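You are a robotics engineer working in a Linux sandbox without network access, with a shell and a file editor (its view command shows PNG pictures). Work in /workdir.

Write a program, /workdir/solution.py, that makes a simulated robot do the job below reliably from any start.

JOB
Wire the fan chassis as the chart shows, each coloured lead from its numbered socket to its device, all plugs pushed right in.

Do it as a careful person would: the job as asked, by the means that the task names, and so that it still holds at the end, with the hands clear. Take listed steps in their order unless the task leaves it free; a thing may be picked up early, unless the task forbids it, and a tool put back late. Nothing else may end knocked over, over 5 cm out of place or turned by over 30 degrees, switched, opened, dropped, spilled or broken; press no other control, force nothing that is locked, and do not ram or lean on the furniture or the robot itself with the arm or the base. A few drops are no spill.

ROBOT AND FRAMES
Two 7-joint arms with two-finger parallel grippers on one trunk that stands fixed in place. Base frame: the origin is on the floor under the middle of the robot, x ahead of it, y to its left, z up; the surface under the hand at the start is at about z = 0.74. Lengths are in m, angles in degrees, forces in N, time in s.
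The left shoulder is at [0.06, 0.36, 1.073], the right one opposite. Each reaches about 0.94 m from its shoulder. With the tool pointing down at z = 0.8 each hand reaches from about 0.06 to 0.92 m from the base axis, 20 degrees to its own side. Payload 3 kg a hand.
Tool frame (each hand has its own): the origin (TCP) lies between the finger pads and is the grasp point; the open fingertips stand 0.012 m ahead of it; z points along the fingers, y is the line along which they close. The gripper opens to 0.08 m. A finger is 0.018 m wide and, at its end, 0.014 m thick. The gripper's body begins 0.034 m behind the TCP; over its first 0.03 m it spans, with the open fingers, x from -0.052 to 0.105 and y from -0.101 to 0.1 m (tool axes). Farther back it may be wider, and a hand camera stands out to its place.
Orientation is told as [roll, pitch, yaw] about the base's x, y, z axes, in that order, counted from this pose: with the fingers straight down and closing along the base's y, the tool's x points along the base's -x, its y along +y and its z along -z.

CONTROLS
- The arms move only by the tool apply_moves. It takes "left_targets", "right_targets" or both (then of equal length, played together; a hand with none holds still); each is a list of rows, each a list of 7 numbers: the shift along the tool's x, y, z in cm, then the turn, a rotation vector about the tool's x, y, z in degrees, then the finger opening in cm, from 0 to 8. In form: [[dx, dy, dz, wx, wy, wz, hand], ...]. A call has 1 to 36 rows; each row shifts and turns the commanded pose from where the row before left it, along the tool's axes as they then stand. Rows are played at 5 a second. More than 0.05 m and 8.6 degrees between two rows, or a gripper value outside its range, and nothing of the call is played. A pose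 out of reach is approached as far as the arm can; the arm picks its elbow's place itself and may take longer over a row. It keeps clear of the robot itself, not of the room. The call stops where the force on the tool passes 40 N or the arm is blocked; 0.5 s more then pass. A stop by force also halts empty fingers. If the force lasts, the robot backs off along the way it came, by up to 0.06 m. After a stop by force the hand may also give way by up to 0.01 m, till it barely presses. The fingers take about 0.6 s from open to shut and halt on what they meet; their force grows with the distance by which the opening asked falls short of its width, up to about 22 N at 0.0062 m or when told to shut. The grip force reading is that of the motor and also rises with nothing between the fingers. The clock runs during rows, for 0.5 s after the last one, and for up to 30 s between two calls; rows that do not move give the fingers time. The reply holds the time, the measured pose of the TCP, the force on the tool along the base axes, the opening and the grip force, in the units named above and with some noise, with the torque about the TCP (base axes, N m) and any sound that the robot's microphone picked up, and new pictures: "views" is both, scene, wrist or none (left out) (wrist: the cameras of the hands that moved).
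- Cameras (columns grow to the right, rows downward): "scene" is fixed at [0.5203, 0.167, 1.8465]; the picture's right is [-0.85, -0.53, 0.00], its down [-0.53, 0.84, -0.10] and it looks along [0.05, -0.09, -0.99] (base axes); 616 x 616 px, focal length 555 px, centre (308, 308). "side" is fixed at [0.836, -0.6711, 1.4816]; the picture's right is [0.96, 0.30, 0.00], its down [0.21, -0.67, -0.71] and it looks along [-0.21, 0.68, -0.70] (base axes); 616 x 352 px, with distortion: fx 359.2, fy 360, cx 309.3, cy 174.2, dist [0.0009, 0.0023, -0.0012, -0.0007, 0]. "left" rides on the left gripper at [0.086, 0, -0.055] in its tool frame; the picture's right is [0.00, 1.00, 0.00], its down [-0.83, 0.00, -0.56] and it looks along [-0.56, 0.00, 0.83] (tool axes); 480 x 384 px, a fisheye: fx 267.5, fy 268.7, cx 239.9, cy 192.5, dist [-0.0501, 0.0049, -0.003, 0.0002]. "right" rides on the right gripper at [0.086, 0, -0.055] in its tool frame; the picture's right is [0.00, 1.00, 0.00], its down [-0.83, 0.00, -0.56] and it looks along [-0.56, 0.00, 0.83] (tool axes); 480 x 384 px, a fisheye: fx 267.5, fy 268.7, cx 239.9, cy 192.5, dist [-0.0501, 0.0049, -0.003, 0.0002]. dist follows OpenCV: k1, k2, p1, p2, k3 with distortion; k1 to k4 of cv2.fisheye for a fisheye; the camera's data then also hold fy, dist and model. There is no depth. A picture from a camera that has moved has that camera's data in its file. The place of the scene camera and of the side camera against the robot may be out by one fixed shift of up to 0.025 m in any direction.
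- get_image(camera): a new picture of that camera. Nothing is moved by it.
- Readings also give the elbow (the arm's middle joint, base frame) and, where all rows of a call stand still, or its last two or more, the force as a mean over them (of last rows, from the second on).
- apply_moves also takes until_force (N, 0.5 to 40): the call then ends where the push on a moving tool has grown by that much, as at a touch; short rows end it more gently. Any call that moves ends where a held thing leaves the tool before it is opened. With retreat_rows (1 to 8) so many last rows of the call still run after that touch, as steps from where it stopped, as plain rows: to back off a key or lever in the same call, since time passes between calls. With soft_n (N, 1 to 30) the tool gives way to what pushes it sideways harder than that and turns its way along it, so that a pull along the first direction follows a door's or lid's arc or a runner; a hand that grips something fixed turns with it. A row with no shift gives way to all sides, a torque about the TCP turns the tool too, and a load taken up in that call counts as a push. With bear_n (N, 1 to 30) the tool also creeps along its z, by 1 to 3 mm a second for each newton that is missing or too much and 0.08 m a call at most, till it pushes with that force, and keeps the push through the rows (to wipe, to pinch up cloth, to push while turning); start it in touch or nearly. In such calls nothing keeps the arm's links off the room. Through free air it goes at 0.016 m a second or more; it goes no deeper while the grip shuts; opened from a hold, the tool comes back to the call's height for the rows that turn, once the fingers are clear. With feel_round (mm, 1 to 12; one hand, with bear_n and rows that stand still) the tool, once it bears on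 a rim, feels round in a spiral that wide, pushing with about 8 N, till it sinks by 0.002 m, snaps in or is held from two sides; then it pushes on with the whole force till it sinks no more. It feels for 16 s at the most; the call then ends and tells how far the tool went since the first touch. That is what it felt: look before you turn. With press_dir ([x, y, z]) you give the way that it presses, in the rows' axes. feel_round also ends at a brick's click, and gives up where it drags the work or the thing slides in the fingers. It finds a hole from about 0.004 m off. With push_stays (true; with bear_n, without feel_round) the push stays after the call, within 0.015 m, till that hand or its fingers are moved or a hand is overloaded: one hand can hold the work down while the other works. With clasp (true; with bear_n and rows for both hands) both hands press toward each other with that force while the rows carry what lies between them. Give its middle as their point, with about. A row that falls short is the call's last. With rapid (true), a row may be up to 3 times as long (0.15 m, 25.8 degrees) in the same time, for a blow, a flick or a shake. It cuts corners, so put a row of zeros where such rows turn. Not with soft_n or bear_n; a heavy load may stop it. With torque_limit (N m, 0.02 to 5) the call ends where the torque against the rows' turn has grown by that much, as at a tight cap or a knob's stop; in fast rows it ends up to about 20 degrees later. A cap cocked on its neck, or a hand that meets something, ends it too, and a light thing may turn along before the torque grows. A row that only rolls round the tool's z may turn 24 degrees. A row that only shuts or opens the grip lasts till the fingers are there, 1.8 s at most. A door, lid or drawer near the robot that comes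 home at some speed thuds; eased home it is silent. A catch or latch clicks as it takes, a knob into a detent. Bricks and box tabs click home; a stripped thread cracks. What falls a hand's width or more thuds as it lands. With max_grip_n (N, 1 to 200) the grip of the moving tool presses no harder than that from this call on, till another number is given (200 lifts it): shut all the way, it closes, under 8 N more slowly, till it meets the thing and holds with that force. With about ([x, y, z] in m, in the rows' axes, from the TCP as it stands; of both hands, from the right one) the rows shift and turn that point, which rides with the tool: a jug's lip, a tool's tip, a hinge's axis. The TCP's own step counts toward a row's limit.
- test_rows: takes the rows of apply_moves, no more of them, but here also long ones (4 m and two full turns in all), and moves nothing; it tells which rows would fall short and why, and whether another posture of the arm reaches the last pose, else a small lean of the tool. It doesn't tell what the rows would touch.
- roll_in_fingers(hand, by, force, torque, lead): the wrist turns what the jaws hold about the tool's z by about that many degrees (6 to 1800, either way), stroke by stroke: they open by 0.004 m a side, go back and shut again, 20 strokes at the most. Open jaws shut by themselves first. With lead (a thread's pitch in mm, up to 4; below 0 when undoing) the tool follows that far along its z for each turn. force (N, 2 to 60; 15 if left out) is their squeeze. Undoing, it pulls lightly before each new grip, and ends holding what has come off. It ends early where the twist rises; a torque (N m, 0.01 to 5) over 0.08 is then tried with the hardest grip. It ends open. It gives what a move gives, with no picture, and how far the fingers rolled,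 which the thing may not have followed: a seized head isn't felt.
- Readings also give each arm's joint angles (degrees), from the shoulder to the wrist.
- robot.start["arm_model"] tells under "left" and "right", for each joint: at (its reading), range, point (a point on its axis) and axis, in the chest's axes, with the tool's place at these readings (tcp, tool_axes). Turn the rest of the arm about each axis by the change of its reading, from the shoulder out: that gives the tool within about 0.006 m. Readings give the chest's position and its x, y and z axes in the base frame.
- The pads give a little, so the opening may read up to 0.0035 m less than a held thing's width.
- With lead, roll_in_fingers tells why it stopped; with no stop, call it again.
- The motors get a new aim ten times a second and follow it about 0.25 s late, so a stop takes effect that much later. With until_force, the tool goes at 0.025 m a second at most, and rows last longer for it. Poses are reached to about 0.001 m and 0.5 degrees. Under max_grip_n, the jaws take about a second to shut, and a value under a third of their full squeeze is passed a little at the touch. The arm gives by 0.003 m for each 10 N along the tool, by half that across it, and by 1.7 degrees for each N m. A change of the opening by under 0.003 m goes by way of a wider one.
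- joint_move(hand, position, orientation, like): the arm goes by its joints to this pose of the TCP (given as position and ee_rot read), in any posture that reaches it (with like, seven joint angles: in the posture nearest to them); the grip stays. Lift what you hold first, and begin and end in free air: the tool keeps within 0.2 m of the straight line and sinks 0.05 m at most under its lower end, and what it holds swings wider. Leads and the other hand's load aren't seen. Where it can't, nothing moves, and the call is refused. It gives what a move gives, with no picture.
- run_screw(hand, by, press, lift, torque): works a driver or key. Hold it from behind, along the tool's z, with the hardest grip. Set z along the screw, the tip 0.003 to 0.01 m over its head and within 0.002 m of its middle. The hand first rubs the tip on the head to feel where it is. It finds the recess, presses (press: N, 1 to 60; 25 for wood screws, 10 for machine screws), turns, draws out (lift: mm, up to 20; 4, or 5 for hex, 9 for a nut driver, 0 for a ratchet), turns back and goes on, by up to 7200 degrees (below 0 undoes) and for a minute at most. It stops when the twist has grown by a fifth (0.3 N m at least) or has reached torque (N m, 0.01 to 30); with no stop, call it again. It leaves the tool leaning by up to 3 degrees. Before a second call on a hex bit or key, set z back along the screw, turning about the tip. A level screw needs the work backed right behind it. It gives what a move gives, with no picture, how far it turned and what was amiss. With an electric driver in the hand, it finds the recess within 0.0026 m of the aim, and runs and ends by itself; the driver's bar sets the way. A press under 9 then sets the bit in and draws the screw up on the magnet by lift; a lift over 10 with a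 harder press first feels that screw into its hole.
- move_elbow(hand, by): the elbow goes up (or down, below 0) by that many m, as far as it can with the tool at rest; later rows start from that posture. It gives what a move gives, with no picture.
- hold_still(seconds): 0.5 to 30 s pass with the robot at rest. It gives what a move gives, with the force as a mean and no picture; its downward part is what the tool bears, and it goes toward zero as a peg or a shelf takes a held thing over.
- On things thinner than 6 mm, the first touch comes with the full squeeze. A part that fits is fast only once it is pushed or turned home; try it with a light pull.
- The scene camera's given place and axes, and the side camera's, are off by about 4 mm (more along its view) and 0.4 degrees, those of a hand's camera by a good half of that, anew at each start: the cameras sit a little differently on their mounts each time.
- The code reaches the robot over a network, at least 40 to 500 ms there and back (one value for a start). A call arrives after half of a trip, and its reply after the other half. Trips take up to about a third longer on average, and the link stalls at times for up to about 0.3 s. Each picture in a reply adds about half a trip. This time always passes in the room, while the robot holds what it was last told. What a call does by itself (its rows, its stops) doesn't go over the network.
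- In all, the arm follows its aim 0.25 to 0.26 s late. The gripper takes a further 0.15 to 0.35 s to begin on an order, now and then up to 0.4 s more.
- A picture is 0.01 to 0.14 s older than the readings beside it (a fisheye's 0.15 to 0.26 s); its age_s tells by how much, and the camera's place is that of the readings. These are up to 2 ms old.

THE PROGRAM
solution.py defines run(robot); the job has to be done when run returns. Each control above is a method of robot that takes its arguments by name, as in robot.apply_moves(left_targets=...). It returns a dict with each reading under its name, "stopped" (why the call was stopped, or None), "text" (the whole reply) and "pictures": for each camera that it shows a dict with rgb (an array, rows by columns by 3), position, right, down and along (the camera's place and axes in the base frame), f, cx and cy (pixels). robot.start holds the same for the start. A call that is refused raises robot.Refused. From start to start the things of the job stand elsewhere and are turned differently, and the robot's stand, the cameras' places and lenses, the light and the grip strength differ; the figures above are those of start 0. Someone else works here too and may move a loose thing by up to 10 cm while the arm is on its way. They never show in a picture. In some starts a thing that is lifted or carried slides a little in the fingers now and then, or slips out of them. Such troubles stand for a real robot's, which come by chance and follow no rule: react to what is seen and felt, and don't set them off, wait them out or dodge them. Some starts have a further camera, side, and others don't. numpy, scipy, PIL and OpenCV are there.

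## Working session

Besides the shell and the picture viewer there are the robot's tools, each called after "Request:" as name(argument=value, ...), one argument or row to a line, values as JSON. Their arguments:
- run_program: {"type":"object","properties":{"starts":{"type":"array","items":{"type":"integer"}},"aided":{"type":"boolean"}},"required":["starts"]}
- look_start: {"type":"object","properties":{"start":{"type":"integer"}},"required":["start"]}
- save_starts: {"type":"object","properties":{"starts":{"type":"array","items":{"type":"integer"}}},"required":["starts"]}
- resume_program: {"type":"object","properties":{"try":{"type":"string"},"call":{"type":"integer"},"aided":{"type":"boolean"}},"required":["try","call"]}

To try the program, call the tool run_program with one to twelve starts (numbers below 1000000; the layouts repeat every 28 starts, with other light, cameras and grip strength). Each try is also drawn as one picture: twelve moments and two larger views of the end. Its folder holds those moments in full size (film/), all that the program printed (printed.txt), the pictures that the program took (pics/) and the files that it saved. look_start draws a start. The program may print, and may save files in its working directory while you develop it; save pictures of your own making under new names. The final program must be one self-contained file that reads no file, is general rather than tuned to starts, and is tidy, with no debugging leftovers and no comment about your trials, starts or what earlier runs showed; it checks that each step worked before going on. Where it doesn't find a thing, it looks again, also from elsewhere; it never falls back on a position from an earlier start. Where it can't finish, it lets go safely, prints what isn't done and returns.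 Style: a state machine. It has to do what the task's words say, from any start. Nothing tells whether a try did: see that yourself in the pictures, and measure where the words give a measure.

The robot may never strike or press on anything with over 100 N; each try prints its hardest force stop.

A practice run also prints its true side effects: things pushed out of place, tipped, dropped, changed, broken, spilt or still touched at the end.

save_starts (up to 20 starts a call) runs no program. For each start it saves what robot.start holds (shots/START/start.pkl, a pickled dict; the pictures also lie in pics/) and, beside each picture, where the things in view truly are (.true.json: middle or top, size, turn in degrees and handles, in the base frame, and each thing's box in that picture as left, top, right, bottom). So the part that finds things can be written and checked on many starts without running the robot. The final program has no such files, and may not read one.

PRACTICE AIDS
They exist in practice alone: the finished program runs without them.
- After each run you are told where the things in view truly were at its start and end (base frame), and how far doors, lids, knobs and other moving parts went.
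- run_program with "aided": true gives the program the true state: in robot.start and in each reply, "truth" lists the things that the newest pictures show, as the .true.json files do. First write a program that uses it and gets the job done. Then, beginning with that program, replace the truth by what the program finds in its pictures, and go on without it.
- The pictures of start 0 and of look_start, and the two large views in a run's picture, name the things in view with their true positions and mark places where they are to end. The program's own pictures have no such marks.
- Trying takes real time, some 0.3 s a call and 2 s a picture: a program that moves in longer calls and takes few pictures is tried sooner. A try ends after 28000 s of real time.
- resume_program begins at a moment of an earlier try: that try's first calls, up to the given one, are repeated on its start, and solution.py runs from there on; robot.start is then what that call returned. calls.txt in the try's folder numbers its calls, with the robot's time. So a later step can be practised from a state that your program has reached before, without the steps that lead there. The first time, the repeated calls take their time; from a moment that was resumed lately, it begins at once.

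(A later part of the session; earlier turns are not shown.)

```bash
cd /workdir && cat src/50_bench.py src/60_plan.py
```

```text
# ---------------------------------------------------------------- what lies on the bench

SEATED = -PLUG_BODY[1, 0]   # a plug's x in the chassis frame when it is right in
HAND_POINTS = np.vstack([
    grid((-0.016, 0, 0.016), np.linspace(-0.096, 0.096, 33), [-0.035]),   # body, lower side
    grid((-0.026, 0.026), np.linspace(-0.104, 0.104, 21), [-0.046]),      # body, flanks
    grid((-0.052, -0.040), (-0.018, 0, 0.018), [-0.044]),                 # block on its front
    grid((0.072, 0.086, 0.100), (-0.018, 0, 0.018), [-0.050])])           # camera


@cache
def finger_points(opening):
    """Points of both fingers in the tool's frame; the first 18 lie on their tips."""
    levels = ((FINGER_TIP, FINGER_THICKNESS), (0.004, 0.015), (-0.006, 0.021), (-0.020, 0.027))
    return np.vstack([grid(np.linspace(-FINGER_HALF_WIDTH, FINGER_HALF_WIDTH, 3),
                           sign * (opening / 2 + np.linspace(0, thickness, 3)), [z])
                      for z, thickness in levels for sign in (-1, 1)])


def find_bench_edge(views, chassis):
    """The x of the bench's edge: the clearest line across that the pictures show in front of the chassis."""
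    xs, ys = chassis[0, 3] - np.arange(0.17, 0.40, 0.002), chassis[1, 3] + np.linspace(-0.4, 0.4, 41)
    points = grid(xs, ys, [BENCH_Z]).reshape(len(xs), len(ys), 3)
    steps = seen = 0
    for view in views:
        colours = np.log(view.sample(cv2.GaussianBlur(view.rgb, (0, 0), 0.8), points) + 8)
        clear = view.sample(view.clear_of_hand.view(np.uint8), points)
        clear = clear[4:] & clear[:-4]
        steps += (clear & (np.linalg.norm(colours[4:] - colours[:-4], axis=2) > 0.09)).sum(1)
        seen += clear.sum(1)
    return xs[2 + np.argmax(steps / np.maximum(seen, 20) + xs[2:-2])]


class BenchMap:
    """The bench seen from above, each place taken from the nearest view that shows it."""
    CELL = 0.0015

    def __init__(self, views, near, far):
        xs, ys = np.arange(near, far, self.CELL), np.arange(-0.95, 0.95, self.CELL)
        shape = len(xs), len(ys)
        self.points = grid(xs, ys, [BENCH_Z + CABLE_THICKNESS]).reshape(*shape, 3)
        self.cables = {name: np.zeros(shape, np.float32) for name in (*CHART, "mat")}
        rgb, nearest = np.zeros((*shape, 3), np.float32), np.full(shape, np.inf)
        for view in views:
            pixels, distances = view.project(self.points), np.linalg.norm(self.points - view.place, axis=2)
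            better = (view.read(view.clear_of_hand.view(np.uint8), pixels) > 0) & (distances < nearest)
            nearest[better], rgb[better] = distances[better], view.read(view.rgb, pixels)[better]
            for name, image in self.cables.items():
                image[better] = view.read(view.cables[name], pixels)[better]
        self.shades = cv2.cvtColor(rgb, cv2.COLOR_RGB2YCrCb) * (1, 0.5, 0.5)

    def cells(self, places):
        cells = np.rint((places[..., :2] - self.points[0, 0, :2]) / self.CELL).astype(int)
        return tuple(np.moveaxis(np.clip(cells, 0, np.subtract(self.points.shape[:2], 1)), -1, 0))

    def trace(self, colour, ends):
        """The course of a cable: the way from end to end that keeps best to its colour."""
        detours = sum(np.linalg.norm(self.points - end, axis=2) for end in ends)
        near = detours < max(LEAD_SPAN + 0.04, detours.min() + 0.02)
        toll = cv2.GaussianBlur(11 - 10 * self.cables[colour] + 5 * self.cables["mat"], (0, 0), 1.3)[near]
        points = self.points[near]
        tree = KDTree(points)
        a, b = tree.query_pairs(1.5 * self.CELL, output_type="ndarray").T
        costs = (toll[a] + toll[b]) * np.linalg.norm(points[a] - points[b], axis=1)
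        first, last = tree.query(ends)[1]
        _, before = dijkstra(sparse.coo_array((costs, (a, b)), (len(points),) * 2), False, first, True)
        course = [last]
        while before[course[-1]] >= 0:
            course.append(before[course[-1]])
        return points[course]

    def hidden_length(self, course, other):
        """Along how much of a cable's course the map shows another cable instead."""
        gaps = [KDTree(b).query(a)[0] for a, b in ((course, other), (other, course))]
        own, foreign = (np.median(self.shades[self.cells(points[np.argsort(np.abs(gap - 0.012))[:16]])], 0)
                        for points, gap in zip((course, other), gaps))
        seen, contrast = self.shades[self.cells(course[gaps[0] < 0.005])], foreign - own
        return self.CELL * ramp((seen - own) @ contrast / (contrast @ contrast + 1), 0.4, 0.7).sum()

    def room(self, course):
        """Maps of the distance from anything but one lead, and from anything bulky or unseen."""
        own = np.ones(self.points.shape[:2], np.uint8)
        own[self.cells(course)] = 0
        free = (cv2.GaussianBlur(self.cables["mat"], (0, 0), 1.0) > 0.5) | (self.distance_inside(own) < 0.025)
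        bulky = self.distance_inside(~free) > 0.014
        return self.distance_inside(free), self.distance_inside(~bulky) - 0.014

    def distance_inside(self, mask):
        return self.CELL * cv2.distanceTransform(mask.astype(np.uint8), cv2.DIST_L2, 5)


class Bench:
    """What the pictures have shown of the chassis and the plugs."""

    def __init__(self):
        self.chassis = None
        self.sockets = [socket_mark(name) for name in SOCKETS]
        self.labels = []
        self.views = []
        self.loose = []
        self.inserted = {}
        self.misses = []
        self.courses = {}
        self.edge = self.map = None

    def local(self, frame):
        return inverse(self.chassis) @ frame

    def behind_chassis(self, frame):
        x, y, _ = self.local(frame)[:3, 3]
        return x > (0.1 if abs(y) < 0.35 else 0.25)

    def in_socket(self, name, out=0.0):
        """The pose of a plug that is `out` short of being right in."""
        return self.chassis @ pose((SEATED - out, SOCKETS[name], 0))

    def lying(self, distance, y, yaw):
        """The pose of a plug on the bench, at a distance from the chassis's front."""
        return self.chassis @ pose((-distance, y, PLUG_BODY[1, 2] - SOCKET_HEIGHT), yaw)

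    def free_sockets(self, colour):
        return [name for name in CHART[colour] if name not in self.inserted]

    @property
    def waiting(self):
        return [colour for colour in CHART if self.free_sockets(colour)]

    def begun(self, colour):
        return len(self.free_sockets(colour)) == 1

    def track_chassis(self, views, guess, needed, reach=0.007):
        """Find the chassis near a guess; tell whether enough of its marks agree."""
        frame, count = refine_chassis(views, guess, self.sockets + self.labels, reach)
        if count >= needed:
            self.chassis = frame
        return count >= needed

    def locate_chassis(self, views):
        if self.chassis is not None and self.track_chassis(views, self.chassis, 6):
            return True
        rough = find_chassis(views)
        return (rough is not None and self.track_chassis(views, rough, 4, reach=0.016)
                and self.track_chassis(views, self.chassis, 4))

    def survey(self, views):
        """Find the loose plugs anew, as many of each colour as sockets wait for."""
        self.labels = self.labels or [mark for view in views for mark in label_marks(view, self.chassis)]
        self.views = views
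        fixed = [*CHASSIS_BOXES, *(PLUG_HULL + (SEATED, SOCKETS[name], 0) for name in self.inserted)]
        sightings = []
        for view in views:
            allowed = view.clear_of_hand & ~view.silhouette(self.chassis, fixed)
            sightings += [plug for colour in self.waiting for plug in find_plugs(view, colour, allowed)
                          if not self.behind_chassis(plug.pose)]
        plugs = distinct(sightings, lambda plug: plug.score - apart(plug.pose, plug.views[0].pose))
        for plug in plugs:
            plug.pose, share = fit_plug(plug.views, plug.colour, plug.pose, (0.003, 0.003, 0.0005, 8, 2, 2))
            plug.score += share - 0.4 * sum(apart(plug.pose, place) < 0.015 for place in self.misses)
        plugs.sort(key=lambda plug: -plug.score)
        self.loose = [plug for colour in CHART for plug in
                      [plug for plug in plugs if plug.colour == colour][:len(self.free_sockets(colour))]]
        self.edge = self.edge or find_bench_edge(views, self.chassis)
        self.map = BenchMap(views, self.edge + 0.01, self.chassis[0, 3] + 0.3)
        self.courses = {colour: self.course(colour) for colour in CHART
                        if any(plug.colour == colour for plug in self.loose)}

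    def plugs(self, colour):
        return [plug for plug in (*self.loose, *self.inserted.values()) if plug.colour == colour]

    def other_end(self, plug):
        """Where a lead's other plug is; if it wasn't seen, straight behind this one."""
        return next((other.pose[:3, 3] for other in self.plugs(plug.colour) if other is not plug),
                    transform(plug.pose, (-LEAD_SPAN, 0, 0)))

    def course(self, colour):
        plug = self.plugs(colour)[0]
        return self.map.trace(colour, [plug.pose[:3, 3], self.other_end(plug)])

    def on_top_of(self, colour):
        """The leads that lie across a lead, each with a weight from 0 to 1 for how clearly that shows."""
        lengths = {other: self.map.hidden_length(self.courses[colour], course)
                   for other, course in self.courses.items() if other != colour}
        return {other: length / (length + 0.004) for other, length in lengths.items() if length > 0.002}

    def intrusion(self, points, colour):
        """How deep points lie in the space that a lead needs to be laid out and plugged in."""
        socket, device = (SOCKETS[name] for name in CHART[colour])
        right, left = sorted(socket + np.sign(device - socket) * np.array([-0.05, LEAD_SPAN + 0.03]))
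        return -box_distance(transform(inverse(self.chassis), points)[..., :2], np.array([(-0.19, right), (0, left)]))

    def stands_out(self, name, views):
        """How far a plug is out of its socket, or None if the nearest view shows no such plug there."""
        colour, seated = self.inserted[name].colour, self.in_socket(name)
        view = min(views, key=lambda view: apart(view.pose, seated))
        guesses = [self.in_socket(name, out) for out in (0, 0.004, 0.008)]
        if max(view.sample(view.colours[colour], transform(guess, ON_BODY)[None]).mean() for guess in guesses) < 0.4:
            return None
        frame, _ = max((fit_plug([view], colour, guess, (0.003, 0.002, 1e-4, 1, 1, 1)) for guess in guesses),
                       key=lambda fit: fit[1])
        return SEATED - self.local(frame)[0, 3]

    def clearance(self, tool, opening, target=None):
        """How far the hand stays from the chassis, the bench and all plugs but the target."""
        body = transform(tool, HAND_POINTS)
        points = np.vstack([body, transform(tool, finger_points(opening))])
        local = transform(inverse(self.chassis), points)
        gaps = [body[:, 2].min() - BENCH_Z - 2 * CABLE_THICKNESS]
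        gaps += [box_distance(local, box).min() for box in CHASSIS_BOXES]
        gaps += [box_distance(transform(inverse(plug.pose), points), PLUG_HULL).min()
                 for plug in (*self.loose, *self.inserted.values())
                 if plug is not target and apart(plug.pose, tool) < 0.14]
        return min(gaps)

    def clutter(self, points, colours):
        """How much of the given colours the nearest view shows at these points, or in a loop above them."""
        for view in sorted(self.views, key=lambda view: np.linalg.norm(view.place - points[0])):
            pixels = view.project(points + grid([0], [0], (0, 0.014, 0.026))[:, None])
            if view.read(view.clear_of_hand.view(np.uint8), pixels[:1]).all():
                return sum(view.read(view.colours[colour], pixels[:1] if self.free_sockets(colour) else pixels)
                           .max(0).mean() for colour in colours)
        return 0.3

    def cover(self, plug, colours):
        """The same for a plug's body and for where a cable over its nose would show."""
        return 0.6 * self.clutter(transform(plug, ON_BODY), colours) + self.clutter(transform(plug, ACROSS_NOSE), colours)

    def clutter_under(self, tool, opening, colours):
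        """The same for the places where the fingertips come down."""
        tips = transform(tool, finger_points(opening)[:18])
        tips[:, 2] = BENCH_Z + CABLE_THICKNESS
        return self.clutter(tips, colours)


# ---------------------------------------------------------------- planning

LANE = 0.15        # distance from the chassis's front at which a lead is laid out for plugging in
HOVER = 0.06       # height of a carried plug over the bench
# A plug's way from where its lead hangs clear down to where that lies straight: behind its place, and above it.
LAYING_WAY = ((0.29, 0.40), (0.28, 0.31), (0.19, 0.26), (0.09, 0.18), (0.012, HOVER))
HOISTING_WAY = ((0.09, 0.19), (0.23, 0.30), (0.23, 0.40))
STAND_OFF = 0.042  # how far out a plug is held for the last look at its socket
SPRING_OPENING = 0.05   # lets a plug that its cable swings round go free of the fingers
MARGIN = 0.002
MAX_LEAN = 25      # with more, the body of a held plug hides its nose from the camera
MAX_MOVES = 5      # of one lead, to make room for others
HAND_OVER_COST, REGRASP_COST, RAKING_COST = 1.5, 3.0, 7.0


def with_tips_at(z, tool, opening):
    return raised(tool, z - transform(tool, finger_points(opening))[:, 2].min())


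@dataclass(frozen=True)
class Grasp:
    """A way to take a plug by its sides, with the ends of the fingers."""
    pitch: float            # leaning back over the cable, which adds reach
    roll: float = 0         # leaning sideways, which lifts one end of the hand over the chassis
    skew: float = 0         # turned against the plug, which the closing fingers then swing round
    back: float = 0.001     # behind the middle of the plug's body
    play: float = 0.0045    # room between the plug and each open finger
    high: bool = False      # above any cable that lies beside the plug

    @cached_property
    def cost(self):
        shallow = ramp(transform(self.on_plug, (0, 0, FINGER_TIP))[2], 0.002, 0.007)
        return (max(0.03 * (self.pitch - 8), 0.05 * (8 - self.pitch)) + 0.08 * abs(self.roll) + 0.02 * abs(wrap(2 * self.skew) / 2)
                + 100 * self.back + 200 * (0.0045 - self.play) + 0.15 * self.high + 3 * shallow
                + 0.5 * (self.skew > 90))

    @cached_property
    def opening(self):
        skew = np.radians(self.skew)
        return 2 * (PLUG_BODY[1, 1] / abs(np.cos(skew)) + FINGER_HALF_WIDTH * abs(np.tan(skew)) + self.play)

    @cached_property
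    def on_plug(self):
        """The tool in the plug's frame."""
        tool = pose((-self.back, 0, 0), self.skew, 0, self.roll) @ tool_pose((0, 0, 0), 0, -self.pitch)
        height = 0 if self.roll else CABLE_THICKNESS - 0.00005 * self.pitch if self.high else 0.001
< truncated lines 280-354 >
...)])),
                       0.125 - other_end[..., 0], place[..., 1] + 0.26 - other_end[..., 1]], 0)

    def is_ready(self, errand):
        """Whether the errand's plug can go into its socket from where it lies."""
        return not errand.room_for and (self.bench.begun(errand.plug.colour) or self.off_lane(
            errand, errand.plug.pose[:3, 3], self.bench.other_end(errand.plug)) < 0)

    def can_insert(self, errand, arm, plug, holding, spare=0.0):
        """Whether an arm that holds the plug this way can bring it from where it is right into its socket."""
        seated, before = (self.bench.in_socket(errand.socket, out) for out in (0, STAND_OFF))
        return (holding[0, 0] < 0 and lean(holding) < MAX_LEAN
                and arm.reaches(seated @ holding, spare) and arm.reaches(before @ holding)
                and self.turns_freely(errand, arm, plug, seated, holding)
                and self.bench.clearance(seated @ holding, 0.020, errand.plug) > spare / 4)

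    def insertion_cost(self, errand, arm, plug, holding):
        """An arm near its full stretch can't make up for a plug that pivots in the fingers."""
        if not self.can_insert(errand, arm, plug, holding, 0.006):
            return np.inf
        stretch, _ = arm.posture(self.bench.in_socket(errand.socket) @ holding)
        return min(2 * ramp(stretch, 0.675, 0.705) + self.failed_pushes[errand.socket, arm], 2.2)

    def onward_cost(self, errand, plug):
        """What it costs at best to take a plug from the bench into its socket."""
        return min([REGRASP_COST] + [grasp.cost + self.insertion_cost(errand, arm, plug, grasp.holding)
                                     for arm in self.arms.both for grasp in PLAIN_GRASPS
                                     if arm.reaches(plug @ grasp.on_plug, 0.02)])

    def tried_before(self, errand):
        """Earlier errands after which this plug still lay in the same place."""
        return [old for old in self.tried
                if old.plug.colour == errand.plug.colour and apart(old.plug.pose, errand.plug.pose) < 0.015]

    def with_grasp(self, errand, laying_costs):
        """The errand with its cheapest arm and grasp; its cost is infinite if there is none.

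        `laying_costs` names the arms to consider, and what it costs if one has to lay the lead down again.
        """
        bench, plug, best = self.bench, level(errand.plug.pose), replace(errand, cost=np.inf)
        failed = [old.grasp for old in self.tried_before(errand) if old.grasp]
        buried, ready = 10 * bench.cover(plug, errand.other_colours), self.is_ready(errand)
        for grasp in GRASPS:
            cost = buried + grasp.cost + sum(1 + (grasp.skew == old.skew) + (grasp.back == old.back) for old in failed)
            tool = plug @ grasp.on_plug
            arms = [arm for arm, laying in laying_costs.items()
                    if cost + (0 if ready else REGRASP_COST + laying) < best.cost and arm.reaches(tool, 0.003)]
            if not arms or bench.clearance(tool, grasp.opening, errand.plug) < MARGIN:
                continue
            cost += (3 if grasp.high else 8) * bench.clutter_under(tool, grasp.opening, errand.other_colours)
            for arm in arms:
                onward = REGRASP_COST + laying_costs[arm]
                if ready:
                    onward = min(onward, self.insertion_cost(errand, arm, tool @ inverse(grasp.holding), grasp.holding))
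                total = cost + onward + 0.3 * ramp(arm.posture(tool)[0], 0.45, 0.7)
                if total < best.cost:
                    best = replace(errand, cost=total, arm=arm, tool=tool, grasp=grasp)
        return best

    def with_stroke(self, errand):
        """The errand with the cheapest stroke of the shut fingers that rakes its plug into the open."""
        bench, plug, best = self.bench, level(errand.plug.pose), replace(errand, cost=np.inf)
        failed = [old.tool for old in self.tried_before(errand) if not old.grasp]
        for back, side, skew, length in grid((0.012, 0.03, 0.05, 0.07), (-1, 1), (0, -25, 25), (0.04, 0.06, 0.08)):
            gap = 0.021 + FINGER_THICKNESS * abs(np.tan(np.radians(skew)))
            tips = plug @ pose((-back, side * gap, 0), 90 * side + skew)
            tool = with_tips_at(BENCH_Z + 0.001, tips @ tool_pose((0, 0, 0), 0, -20) @ pose((0, 0, -FINGER_TIP)), 0)
            stroke = -length * tips[:3, 0]
            goal = pose(stroke * (1 - 0.005 / length)) @ plug
            if bench.clearance(tool, 0) < MARGIN or bench.clearance(pose(stroke) @ tool, 0, errand.plug) < 0:
                continue
            swept = transform(tips, grid(-gap - np.arange(0.012, length, 0.002), (-0.014, 0, 0.014), [-0.003]))
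            cost = (RAKING_COST + 15 * back + 0.01 * abs(skew) + sum(1 + 2 * (apart(old, tool) < 0.012) for old in failed)
                    + 20 * abs(bench.local(goal)[0, 3] + 0.14) + self.edge_cost(goal[0, 3])
                    + 6 * bench.clutter_under(tool, 0, CHART) + 400 * length * bench.clutter(swept, errand.other_colours)
                    + 3 * bench.clutter(transform(goal, AROUND_PLUG), errand.other_colours))
            for arm in self.arms.both:
                total = cost + 0.3 * ramp(arm.posture(tool)[0], 0.45, 0.7)
                if total < best.cost and arm.reaches(tool, 0.003) and arm.reaches(pose(stroke) @ tool):
                    best = replace(errand, cost=total, arm=arm, tool=tool, stroke=stroke)
        return best

    def in_the_way(self, colour):
        """The loose leads that have to be moved before one can be wired, with those that lie across them."""
        bench = self.bench
        movable = {other for other in bench.courses if not bench.begun(other)
                   and sum(self.moves[other, arm] for arm in self.arms.both) < MAX_MOVES}
        found = {other for other in movable - {colour} if bench.intrusion(bench.courses[other], colour).max() > 0}
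        while more := movable & {top for other in found | {colour} for top in bench.on_top_of(other)} - found:
            found |= more
        return found

    def best_errand(self, colour, room_for):
        """The cheapest way to take one of a lead's plugs, or else to rake one free."""
        bench = self.bench
        errands = [Errand(plug, bench.free_sockets(colour)[0], room_for) for plug in bench.loose if plug.colour == colour]
        laying_costs = dict.fromkeys(self.arms.both, 0)
        if not bench.begun(colour):
            helper = self.arms.other(self.own_arm(errands[0]))
            if room_for or self.lane_place(errands[0], helper, PLAIN_GRASPS[0].holding) is None:
                laying_costs[helper] = HAND_OVER_COST
            laying_costs[helper] += self.moves[colour, helper]
        options = [self.with_grasp(errand, laying_costs) for errand in errands]
        if min(option.cost for option in options) > RAKING_COST:
            options += [self.with_stroke(errand) for errand in errands]
        return min(options, key=lambda option: option.cost + 5 * ramp(option.plug.score, 1.6, 0.4))

    def next_errand(self):
        """What to do toward wiring the lead that is begun, or that the fewest others hinder; None if nothing."""
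        bench = self.bench
        hindering = {colour: self.in_the_way(colour) for colour in bench.courses}
        for colour in sorted(hindering, key=lambda colour: (not bench.begun(colour), len(hindering[colour]))):
            cover = {other: 15 * sum(bench.on_top_of(other).values()) for other in sorted(hindering[colour])}
            errand = min((self.best_errand(other, colour) for other in cover), default=None,
                         key=lambda errand: errand.cost + cover[errand.plug.colour])
            if errand is None or errand.cost == np.inf:
                errand = self.best_errand(colour, None)
            if errand.cost < np.inf:
                return errand
        return None

    def reseating(self, socket, out):
        """The errand that takes hold of a plug which stands out of its socket."""
        plug = self.bench.inserted[socket]
        plug.pose = self.bench.in_socket(socket, out)
        errands = [Errand(plug, socket, None, grasp.cost, arm, plug.pose @ grasp.on_plug, grasp)
                   for arm in self.arms.both for grasp in PLAIN_GRASPS]
        return min(errands, key=lambda e: e.cost + self.insertion_cost(e, e.arm, plug.pose, e.grasp.holding))

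    def hoisting_way(self, errand, plug):
        """The tool's way up and back over the cable, which peels the lead off the bench."""
        back = (self.bench.other_end(errand.plug) - plug[:3, 3]) * (1, 1, 0)
        back /= max(np.linalg.norm(back), LEAD_SPAN)
        return [errand.arm.shifted(errand.arm.tool, behind * back + (0, 0, level(plug)[2, 3] + height - plug[2, 3]))
                for behind, height in HOISTING_WAY]

    def layable(self, arm, holding, spots):
        """Those of some poses in the chassis frame that an arm can lay a hoisted plug in, with points along the lead."""
        spots = self.bench.chassis @ spots
        first, last = (spots @ (pose((-behind, 0, height)) @ holding) for behind, height in (LAYING_WAY[0], (0, 0)))
        spots = spots[arm.reaches(first, 0.003) & arm.reaches(last, 0.005)
                      & (np.abs(arm.posture(first)[1] - arm.posture(last)[1]) < 90)]
        return spots, spots[:, None, :3, 3] + np.linspace(0.02, -LEAD_SPAN - 0.02, 19)[:, None] * spots[:, None, :3, 0]

    def edge_cost(self, x):
        return 30 * ramp(x - self.bench.edge, 0.07, 0) ** 3

    def cheapest(self, errand, holding, spots, costs, further_cost=lambda spot: 0):
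        """The cheapest spot at which the hand keeps clear of the chassis and of other plugs, or None."""
        best, best_cost = None, 25
        for index in np.argsort(costs)[:300]:
            if costs[index] >= best_cost:
                break
            if self.bench.clearance(spots[index] @ holding, SPRING_OPENING, errand.plug) > 0.006:
                cost = costs[index] + further_cost(spots[index])
                if cost < best_cost:
                    best, best_cost = spots[index], cost
        return best

    def lane_place(self, errand, arm, holding):
        """Where to lay a hoisted plug so that it can go straight on into its socket, or None."""
        bench = self.bench
        off_best = inverse(bench.local(bench.lying(LANE, SOCKETS[errand.socket], 87 * errand.side))) @ SPOTS
        near = (off_best[:, 0, 0] > 0.9) & (np.linalg.norm(off_best[:, :2, 3], axis=1) < 0.2)
        spots, lines = self.layable(arm, holding, SPOTS[near])
        room, _ = bench.map.room(bench.courses[errand.plug.colour])
        off_best = inverse(bench.lying(LANE, SOCKETS[errand.socket], 87 * errand.side)) @ spots
        costs = (np.where(self.off_lane(errand, lines[:, 1], lines[:, -2]) < -0.012, 0, np.inf)
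                 + 3 * np.linalg.norm(off_best[:, :2, 3], axis=1) + np.abs(off_best[:, 1, 0])
                 + 3 * ramp(room[bench.map.cells(lines[:, -7:])].min(1), 0.04, 0) + self.edge_cost(lines[..., 0].min(1)))

        def further_cost(spot):
            crowded = 3 * ramp(room[bench.map.cells(spot[:3, 3])], 0.04, 0)
            return min(self.insertion_cost(errand, arm, spot, holding), 1 + crowded + self.onward_cost(errand, spot))

        return self.cheapest(errand, holding, spots, costs, further_cost)

    def waiting_place(self, errand, arm, holding):
        """Where to lay a hoisted plug for its own arm to take: that arm keeps clear of other leads' lanes."""
        bench, colour, own_arm = self.bench, errand.plug.colour, self.own_arm(errand)
        spots, lines = self.layable(arm, holding, SPOTS)
        room, elbow_room = (image[bench.map.cells(lines)] for image in bench.map.room(bench.courses[colour]))
        retaking = [np.where(own_arm.reaches(spots @ (end @ PLAIN_GRASPS[0].on_plug), 0.025, 15), 0, 10)
                    + 3 * ramp(room[:, index], 0.04, 0) + 3 * ramp(elbow_room[:, index], 0.115, 0.07)
                    for index, end in ((1, pose()), (-2, pose((-LEAD_SPAN, 0, 0), 180)))]
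        costs = (np.min(retaking, 0) + 0.05 * np.max(retaking, 0) + self.edge_cost(lines[..., 0].min(1))
                 + 3 * ramp(room, 0.05, 0).mean(1) + 2 * ramp(room[:, (1, -2)], 0.03, 0).sum(1)
                 + 20 * ramp(elbow_room.min(1), 0.05, 0) + 8 * ramp(elbow_room[:, 1], 0.115, 0.07)
                 + np.linalg.norm(lines[:, 9] - bench.lying(LANE, 0.4 * own_arm.sign, 0)[:3, 3], axis=1))
        if arm is own_arm:
            costs += 6 * ramp(room.min(1), 0.035, 0.005)
            for other in set(bench.waiting) - {colour}:
                costs += (8 if other == errand.room_for else 2) * ramp(bench.intrusion(lines, other).max(1), -0.035, 0)
        return self.cheapest(errand, holding, spots, costs)

    def resting_place(self, errand, plug, holding):
        """Where to lay a plug that can't be pushed in as it is held, so that it can be taken better."""
        arm, bench, best, best_cost = errand.arm, self.bench, level(errand.plug.pose), np.inf
        for swing, distance, aside in grid((85, 55, 115), np.arange(0.12, 0.25, 0.02), np.arange(-0.2, 0.21, 0.025)):
            spot = bench.lying(distance, SOCKETS[errand.socket] + aside * errand.side, swing * errand.side)
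            cost = 0.02 * abs(swing - 85) + self.edge_cost(spot[0, 3])
            if bench.begun(errand.plug.colour):
                slack = LEAD_SPAN - 0.04 - apart(spot, bench.in_socket(errand.partner))
                cost += 10 * slack if slack > 0 else np.inf
            else:
                cost += 20 * abs(aside - 0.025) + 10 * abs(distance - LANE)
            if (cost < best_cost and arm.reaches(spot @ holding, 0.005)
                    and self.turns_freely(errand, arm, plug, spot, holding)
                    and bench.clearance(spot @ holding, SPRING_OPENING, errand.plug) > 0.006):
                cost += (10 * bench.clutter(transform(spot, AROUND_PLUG), errand.other_colours)
                         + 0.7 * sum(self.onward_cost(errand, spot @ pose(yaw=spring)) for spring in (-15, 15)))
                if cost < best_cost:
                    best, best_cost = spot, cost
        return best

    def route(self, errand, plug, goal):
        """The way of a carried plug whose cable trails on the bench, from above where it is to above the goal."""
        bench, side, swing = self.bench, errand.side, self.swing(errand, plug)
        (x, y), goal_y = bench.local(plug)[:2, 3], bench.local(goal)[1, 3]
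        way = [plug] + [bench.lying(0.09, y, swing)] * int(-x < 0.06)
        if bench.begun(errand.plug.colour):
            if abs(swing) > 165:
                way.append(bench.lying(0.2, SOCKETS[errand.partner] + 0.12 * side, 125 * side))
        elif side * (goal_y - y) > 0.05:
            way.append(bench.lying(LANE, goal_y - 0.03 * side, 80 * side))
        return [raised(frame, level(frame)[2, 3] + HOVER - frame[2, 3]) for frame in (*way, goal)]
```

```bash
cd /workdir && cat src/70_machine.py
```

```text
# ---------------------------------------------------------------- the state machine

SHUT, EMPTY_BELOW, RELEASE_OPENING = 0.0, 0.009, 0.023
SQUARE_WIDTH = (0.0128, 0.0156)   # the opening's reading with a plug flat between the pads
ON_RIM = 0.0065                   # a plug that stops farther out than this hasn't entered its socket
TOUCH_FORCE, PUSH_FORCE, HARD_PUSH = 4, 14, 19
AIM_OFFSETS = (0, 0.0015, -0.0015)  # in height, for each push in a row
MAX_ROUNDS, MAX_SETBACKS, MAX_REGRIPS = 60, 30, 3
# Where the hands go to survey the bench: distance from the chassis's front, to the side, height.
INNER_VIEWPOINT, OUTER_VIEWPOINT = (0.21, 0.20, 0.25), (0.20, 0.52, 0.26)
FURTHER_VIEWPOINTS = ((0.16, 0.15, 0.20), (0.30, 0.30, 0.28), (0.12, 0.40, 0.24))
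# Where they go, in the base frame, to look for the chassis.
SEARCH_PLACES = ((0.52, 0.22, 1.02), (0.42, 0.16, 1.05), (0.60, 0.30, 1.02), (0.50, 0.40, 1.08))


class State(Enum):
    SEARCH = auto()
    SURVEY = auto()
    CHOOSE = auto()
    RAKE = auto()
    APPROACH = auto()
    TAKE = auto()
    HOIST = auto()
    CARRY = auto()
    AIM = auto()
    ENTER = auto()
    PUSH_HOME = auto()
    PUT_BACK = auto()
    LAY_DOWN = auto()
    LET_GO = auto()
    INSPECT = auto()
    REGRIP = auto()
    FINISH = auto()
    DONE = auto()


class Wiring:
    """Each state is the method of its name, which returns the next state."""

    def __init__(self, robot):
        self.robot = robot
        self.arms = Arms(robot)
        self.bench = Bench()
        self.planner = Planner(self.bench, self.arms)
        self.errand = self.holding = None
        self.standing_out = {}
        self.regrips = Counter()
        self.missing = set()
        self.rounds = self.setbacks = self.further_looks = self.aims = 0

    def run(self):
        found = self.bench.locate_chassis([arm.view(self.robot.start) for arm in self.arms.both])
        state = State.SURVEY if found else State.SEARCH
        while state is not State.DONE:
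            try:
                state = getattr(self, state.name.lower())()
            except (Setback, self.robot.Refused) as trouble:
                print(f"Setback in {state.name}: {trouble}")
                state = self.after_setback(state)

    def after_setback(self, state):
        self.setbacks += 1
        if state is State.FINISH:
            return State.DONE
        if self.setbacks > MAX_SETBACKS:
            return State.FINISH
        if self.errand and self.arm.opening == SHUT and self.arm.width > EMPTY_BELOW:
            if state in (State.CARRY, State.AIM):
                return State.PUT_BACK
            if state in (State.TAKE, State.HOIST, State.PUT_BACK):
                return State.LAY_DOWN
        return State.LET_GO if self.errand else State.SEARCH

    @property
    def arm(self):
        return self.errand.arm

    @property
    def held(self):
        """The pose of the plug in the fingers."""
        return self.arm.tool @ inverse(self.holding)

    @property
    def still_out(self):
        """How far the plug in the fingers is from being right in."""
        return SEATED - self.bench.local(self.held)[0, 3]

    @property
    def worth_pushing(self):
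        return [socket for socket in self.standing_out if self.regrips[socket] < MAX_REGRIPS]

    @property
    def held_square(self):
        return SQUARE_WIDTH[0] < self.arm.width < SQUARE_WIDTH[1]

    def move_plug(self, *frames, **options):
        return self.move_hand([frame @ self.holding for frame in frames], **options)

    def move_hand(self, way, **options):
        reply = self.arms.move({self.arm: way}, **options)
        if self.arm.width < EMPTY_BELOW:
            raise Setback("the plug slipped out of the fingers")
        return reply

    def go_over(self, tool, opening):
        idle = self.arms.other(self.arm)
        ways = self.viewpoints(OUTER_VIEWPOINT)
        self.arm.opening = opening
        self.arms.move({self.arm: [raised(tool, BENCH_Z + 0.14 - tool[2, 3])], idle: ways[idle]})

    def viewpoints(self, viewpoint):
        distance, aside, height = viewpoint
        for arm in self.arms.both:
            arm.opening = WIDE_OPEN
        return {arm: [self.bench.chassis @ tool_pose((-distance, arm.sign * aside, height - SOCKET_HEIGHT), 0, -8)]
                for arm in self.arms.both}

    def holds_well(self, view, pitch_doubt):
        """Measure how the plug sits in the fingers; tell whether it can be pushed home like that."""
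        if self.holding[0, 0] > 0 or not self.held_square:
            return False
        frame, share = fit_held_plug(view, self.errand.plug.colour, self.held, pitch_doubt)
        if share < 0.5:
            return False
        self.holding = inverse(frame) @ self.arm.tool
        x, _, z = transform(self.holding, (0, 0, FINGER_TIP))
        return x > -0.011 and z < 0.002 and self.planner.can_insert(self.errand, self.arm, self.held, self.holding)

    def search(self):
        """Look for the chassis from several places."""
        for x, y, z in SEARCH_PLACES:
            for arm in self.arms.both:
                arm.opening = WIDE_OPEN
            if self.bench.locate_chassis(self.arms.look(
                    {arm: [tool_pose((x, arm.sign * y, z), 0, -8)] for arm in self.arms.both})):
                return State.SURVEY
        print("The chassis wasn't found.")
        return State.FINISH

    def survey(self):
        """Find the chassis and the loose plugs with both hand cameras."""
        self.rounds += 1
        if self.rounds > MAX_ROUNDS:
            return State.FINISH
        views = self.arms.look(self.viewpoints(INNER_VIEWPOINT))
        if not self.bench.locate_chassis(views):
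            return State.SEARCH
        if self.further_looks:
            views += self.arms.look(self.viewpoints(FURTHER_VIEWPOINTS[self.further_looks - 1]))
        self.bench.survey(views + self.arms.look(self.viewpoints(OUTER_VIEWPOINT)))
        return State.CHOOSE

    def choose(self):
        """Settle which plug is next, and how it is to be taken; look from elsewhere while a lead is missing."""
        self.errand, self.aims = self.planner.next_errand(), 0
        missing = set(self.bench.waiting) - set(self.bench.courses)
        if (missing - self.missing or self.errand is None) and self.further_looks < len(FURTHER_VIEWPOINTS):
            self.further_looks += 1
            return State.SURVEY
        if self.errand is None:
            return State.FINISH
        self.missing, self.further_looks = missing, 0
        return State.APPROACH if self.errand.grasp else State.RAKE

    def rake(self):
        """Draw a plug that can't be taken as it lies into the open, with the fingers shut."""
        arm, tool = self.arm, self.errand.tool
        self.planner.tried.append(self.errand)
        self.go_over(tool, SHUT)
        self.arms.move({arm: [raised(tool, 0.045)]}, step=0.02)
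        self.arms.move({arm: [tool]}, step=0.004, until_force=TOUCH_FORCE)
        if apart(arm.tool, tool) > 0.006:
            raise Setback("the fingers came down on something")
        self.arms.move({arm: [pose(self.errand.stroke) @ arm.tool]}, step=0.005, until_force=6)
        self.arms.move({arm: [pose(-0.004 * unit(self.errand.stroke)) @ arm.tool]})
        return State.LET_GO

    def approach(self):
        """Look at the plug from close above, where it may have been moved meanwhile."""
        plug = self.errand.plug
        upright = raised(level(plug.pose) @ Grasp(0, 0, self.errand.grasp.skew).on_plug @ pose((-0.015, 0, 0)), HOVER)
        lookout = upright if self.arm.reaches(upright) else raised(self.errand.tool, HOVER)
        self.go_over(lookout, 0.06)
        view, = self.arms.look({self.arm: [lookout]})
        near = [found for found in find_plugs(view, plug.colour, view.clear_of_hand)
                if apart(found.pose, plug.pose) < 0.025]
        if not near:
            self.bench.misses.append(plug.pose)
            self.planner.tried.append(self.errand)
            raise Setback(f"the {plug.colour} plug isn't where it was seen")
        plug.pose, _ = fit_plug([view], plug.colour, near[0].pose, (0.003, 0.003, 0.0001, 8, 4, 4))
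        self.bench.views.append(view)
        errand = self.planner.with_grasp(self.errand, {self.arm: 0})
        self.planner.tried.append(errand)
        if errand.cost == np.inf:
            raise Setback(f"the {plug.colour} plug can't be taken as it lies")
        self.errand = errand
        return State.TAKE

    def take(self):
        """Close the fingers on the plug, lift it and look how it is held."""
        arm, grasp, tool = self.arm, self.errand.grasp, self.errand.tool
        arm.opening = grasp.opening
        self.arms.move({arm: [raised(tool, HOVER), raised(tool, 0.016)]}, step=0.02, rest=1)
        self.arms.move({arm: [raised(tool, -0.003 if grasp.roll else 0)]}, step=0.003, until_force=TOUCH_FORCE)
        if transform(arm.tool, finger_points(grasp.opening))[:, 2].min() > BENCH_Z + 0.009:
            raise Setback("the fingers came down on something")
        arm.opening, self.holding = SHUT, raised(grasp.holding, max(arm.tool[2, 3] - tool[2, 3], 0))
        self.arms.move({arm: [raised(arm.tool, -0.0015 if grasp.roll else 0)]}, rest=4)
        if arm.width < EMPTY_BELOW:
            raise Setback("the fingers closed on nothing")
        drawn_back = self.held @ pose((-0.03, 0, 0.002))
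        if (self.bench.cover(level(self.errand.plug.pose), self.errand.other_colours) > 0.02
                and self.bench.clearance(drawn_back @ self.holding, arm.width, self.errand.plug) > 0):
            self.move_plug(drawn_back, step=0.008)
        ready = self.planner.is_ready(self.errand)
        reply = self.move_plug(raised(self.held, HOVER), step=0.02, look=ready)
        if ready and self.holds_well(arm.view(reply), 3):
            return State.CARRY
        return State.PUT_BACK if self.bench.begun(self.errand.plug.colour) else State.HOIST

    def hoist(self):
        """Lift the whole lead clear of the bench and lay it out straight elsewhere."""
        errand, arm, planner = self.errand, self.arm, self.planner
        planner.moves[errand.plug.colour, arm] += 1
        spot = None if errand.room_for else planner.lane_place(errand, arm, self.holding)
        ready = spot is not None
        if not ready:
            spot = planner.waiting_place(errand, arm, self.holding)
        if spot is None:
            raise Setback(f"there is no room for the {errand.plug.colour} lead")
        way = [spot @ pose((-behind, 0, height)) @ self.holding for behind, height in LAYING_WAY]
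        self.move_hand(planner.hoisting_way(errand, self.held), step=0.025)
        self.move_hand(arm.eased(way[0]), step=0.05)
        reply = self.move_hand(way[1:], step=0.03, look=ready)
        if (ready and self.holds_well(arm.view(reply), 3)
                and planner.insertion_cost(errand, arm, spot, self.holding) < 1 + planner.onward_cost(errand, spot)):
            return State.CARRY
        return State.LAY_DOWN

    def carry(self):
        """Bring the plug in front of its socket, the cable trailing behind."""
        before = self.bench.in_socket(self.errand.socket, STAND_OFF)
        self.move_plug(*self.planner.route(self.errand, self.held, before), step=0.025)
        return State.AIM

    def aim(self):
        """Measure the socket and the held plug in one picture; a socket that doesn't show calls for a new survey."""
        socket, failures, self.aims = self.errand.socket, self.planner.failed_pushes, self.aims + 1
        before = raised(self.bench.in_socket(socket, STAND_OFF), 0.0007 * (11 - lean(self.holding)))
        view = self.arm.view(self.move_plug(before, step=0.015, look=True))
        shift = socket_mark(socket, (0.0072, 0.0052)).find(view, self.bench.chassis, 0.005, likeness=0.7)
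        if shift is not None:
            self.bench.chassis = self.bench.chassis @ pose((0, shift[1], 0))
        sure = shift is not None or any(failures[socket, arm] for arm in self.arms.both)
        if self.holds_well(view, 5) and self.aims <= len(AIM_OFFSETS):
            if sure:
                return State.ENTER
            if self.aims == 1:
                return State.AIM
        failures[socket, self.arm] += 1
        return State.PUT_BACK

    def enter(self):
        """Push the plug into the socket; where it stops on the rim, aim again."""
        socket, miss = self.errand.socket, AIM_OFFSETS[self.aims - 1]
        clear, beyond = (raised(self.bench.in_socket(socket, out), miss) for out in (0.015, -0.008))
        self.arms.heard["snap"] = 0
        self.move_plug(clear, step=0.008, rest=1)
        self.move_plug(beyond, step=0.0012, until_force=PUSH_FORCE)
        if self.arms.heard["snap"] or self.still_out < ON_RIM:
            return State.PUSH_HOME
        self.move_plug(self.bench.in_socket(socket, 0.02), step=0.006)
        return State.AIM

    def push_home(self):
        """Push till the plug is heard to snap in. If it doesn't, grip it anew; if that fails too, draw it out."""
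        socket, heard = self.errand.socket, self.arms.heard
        if not heard["snap"]:
            self.move_plug(self.held @ pose((max(self.still_out, 0) + 0.007, 0, 0)), step=0.0012, until_force=HARD_PUSH)
        self.standing_out.pop(socket, None)
        if not heard.pop("snap", 0):
            if socket in self.bench.inserted and self.regrips[socket] < MAX_REGRIPS:
                pops = heard["pop"]
                self.move_plug(self.held @ pose((-0.02, 0, 0)), step=0.002, until_force=PUSH_FORCE)
                heard["pop"] = pops
                if self.still_out > 0.012:
                    del self.bench.inserted[socket]
                    return State.AIM
            self.standing_out[socket] = max(self.still_out, 0.002)
        self.bench.inserted[socket] = Plug(self.errand.plug.colour, self.bench.in_socket(socket), 1.0)
        return State.LET_GO

    def put_back(self):
        """Carry the plug to where it can be taken better, or by the other hand."""
        spot = self.planner.resting_place(self.errand, self.held, self.holding)
        self.move_plug(*self.planner.route(self.errand, self.held, spot), step=0.025)
        return State.LAY_DOWN

    def lay_down(self):
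        """Lower the plug onto the bench. One that lay on its side is rolled, so that it tips flat."""
        arm, spot = self.arm, level(self.held)
        rolled = [frame for frame in (spot @ pose((0, 0, 0.07), roll=roll) for roll in (55, -55))
                  if arm.reaches(frame @ self.holding, 0.02)
                  and self.bench.clearance(frame @ self.holding, SPRING_OPENING, self.errand.plug) > 0]
        if rolled and not self.held_square:
            self.move_plug(raised(spot, 0.09), rolled[self.rounds % len(rolled)], step=0.02)
        else:
            self.move_plug(raised(spot, 0.014), step=0.02)
            self.move_plug(spot, step=0.003, until_force=TOUCH_FORCE)
        if self.bench.clearance(arm.tool, SPRING_OPENING, self.errand.plug) > 0:
            self.arms.grip(arm, SPRING_OPENING)
        return State.LET_GO

    def let_go(self):
        """Open the fingers and lift the hand clear."""
        arm = self.arm
        if self.errand.grasp and arm.opening < RELEASE_OPENING:
            self.arms.grip(arm, max(RELEASE_OPENING, arm.width + 0.006))
        self.arms.move({arm: [raised(arm.tool, max(BENCH_Z + 0.14 - arm.tool[2, 3], 0.01))]}, step=0.025)
        if self.worth_pushing:
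            return State.REGRIP
        return State.INSPECT if self.arms.heard.pop("pop", 0) or not self.bench.waiting else State.SURVEY

    def inspect(self):
        """Look straight down on the chassis's front: each plug has to be there, and right in."""
        self.arms.move(self.viewpoints(INNER_VIEWPOINT))
        ways = {}
        for arm in self.arms.both:
            over = self.bench.chassis @ tool_pose((SEATED, 0.135 * arm.sign, 0.19), 180, 25) @ pose(-arm.mount[:3, 3])
            ways[arm] = [pose(arm.tool[:3, 3] - over[:3, 3]) @ over, over]
        views = self.arms.look(ways)
        self.arms.move({arm: [way[0], *self.viewpoints(INNER_VIEWPOINT)[arm]] for arm, way in ways.items()})
        outs = {socket: self.bench.stands_out(socket, views) for socket in self.bench.inserted}
        for socket in [socket for socket, out in outs.items() if out is None]:
            del self.bench.inserted[socket], outs[socket]
        usual = np.median(list(outs.values())) if len(outs) > 3 else 0
        self.standing_out = {socket: out - usual for socket, out in outs.items() if out - usual > 0.003}
        if self.worth_pushing:
            return State.REGRIP
        return State.SURVEY if self.bench.waiting else State.FINISH

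    def regrip(self):
        """Take hold of a plug that stands out of its socket."""
        socket = self.worth_pushing[0]
        self.regrips[socket] += 1
        self.errand, self.aims = self.planner.reseating(socket, self.standing_out[socket]), 0
        arm, tool, self.holding = self.arm, self.errand.tool, self.errand.grasp.holding
        self.go_over(tool, self.errand.grasp.opening)
        self.arms.move({arm: [raised(tool, 0.016)]}, step=0.02)
        self.arms.heard["snap"] = 0
        if self.arms.move({arm: [tool]}, step=0.003, until_force=TOUCH_FORCE)["stopped"]:
            raise Setback("the fingers came down on something")
        self.arms.grip(arm, SHUT)
        if arm.width < EMPTY_BELOW:
            del self.bench.inserted[socket], self.standing_out[socket]
            raise Setback(f"there is no plug in socket {socket}")
        return State.PUSH_HOME

    def finish(self):
        """Say what isn't done, and leave the hands open and clear."""
        for colour, sockets in CHART.items():
            for socket in sockets:
                if socket not in self.bench.inserted or socket in self.standing_out:
                    print(f"Not done: the {colour} lead isn't right in socket {socket}.")
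        for arm in self.arms.both:
            if arm.tool[2, 3] < BENCH_Z + 0.15:
                self.arms.grip(arm, max(arm.opening, RELEASE_OPENING))
                self.arms.move({arm: [raised(arm.tool, 0.15)]}, step=0.025)
        return State.DONE


def run(robot):
    Wiring(robot).run()
```

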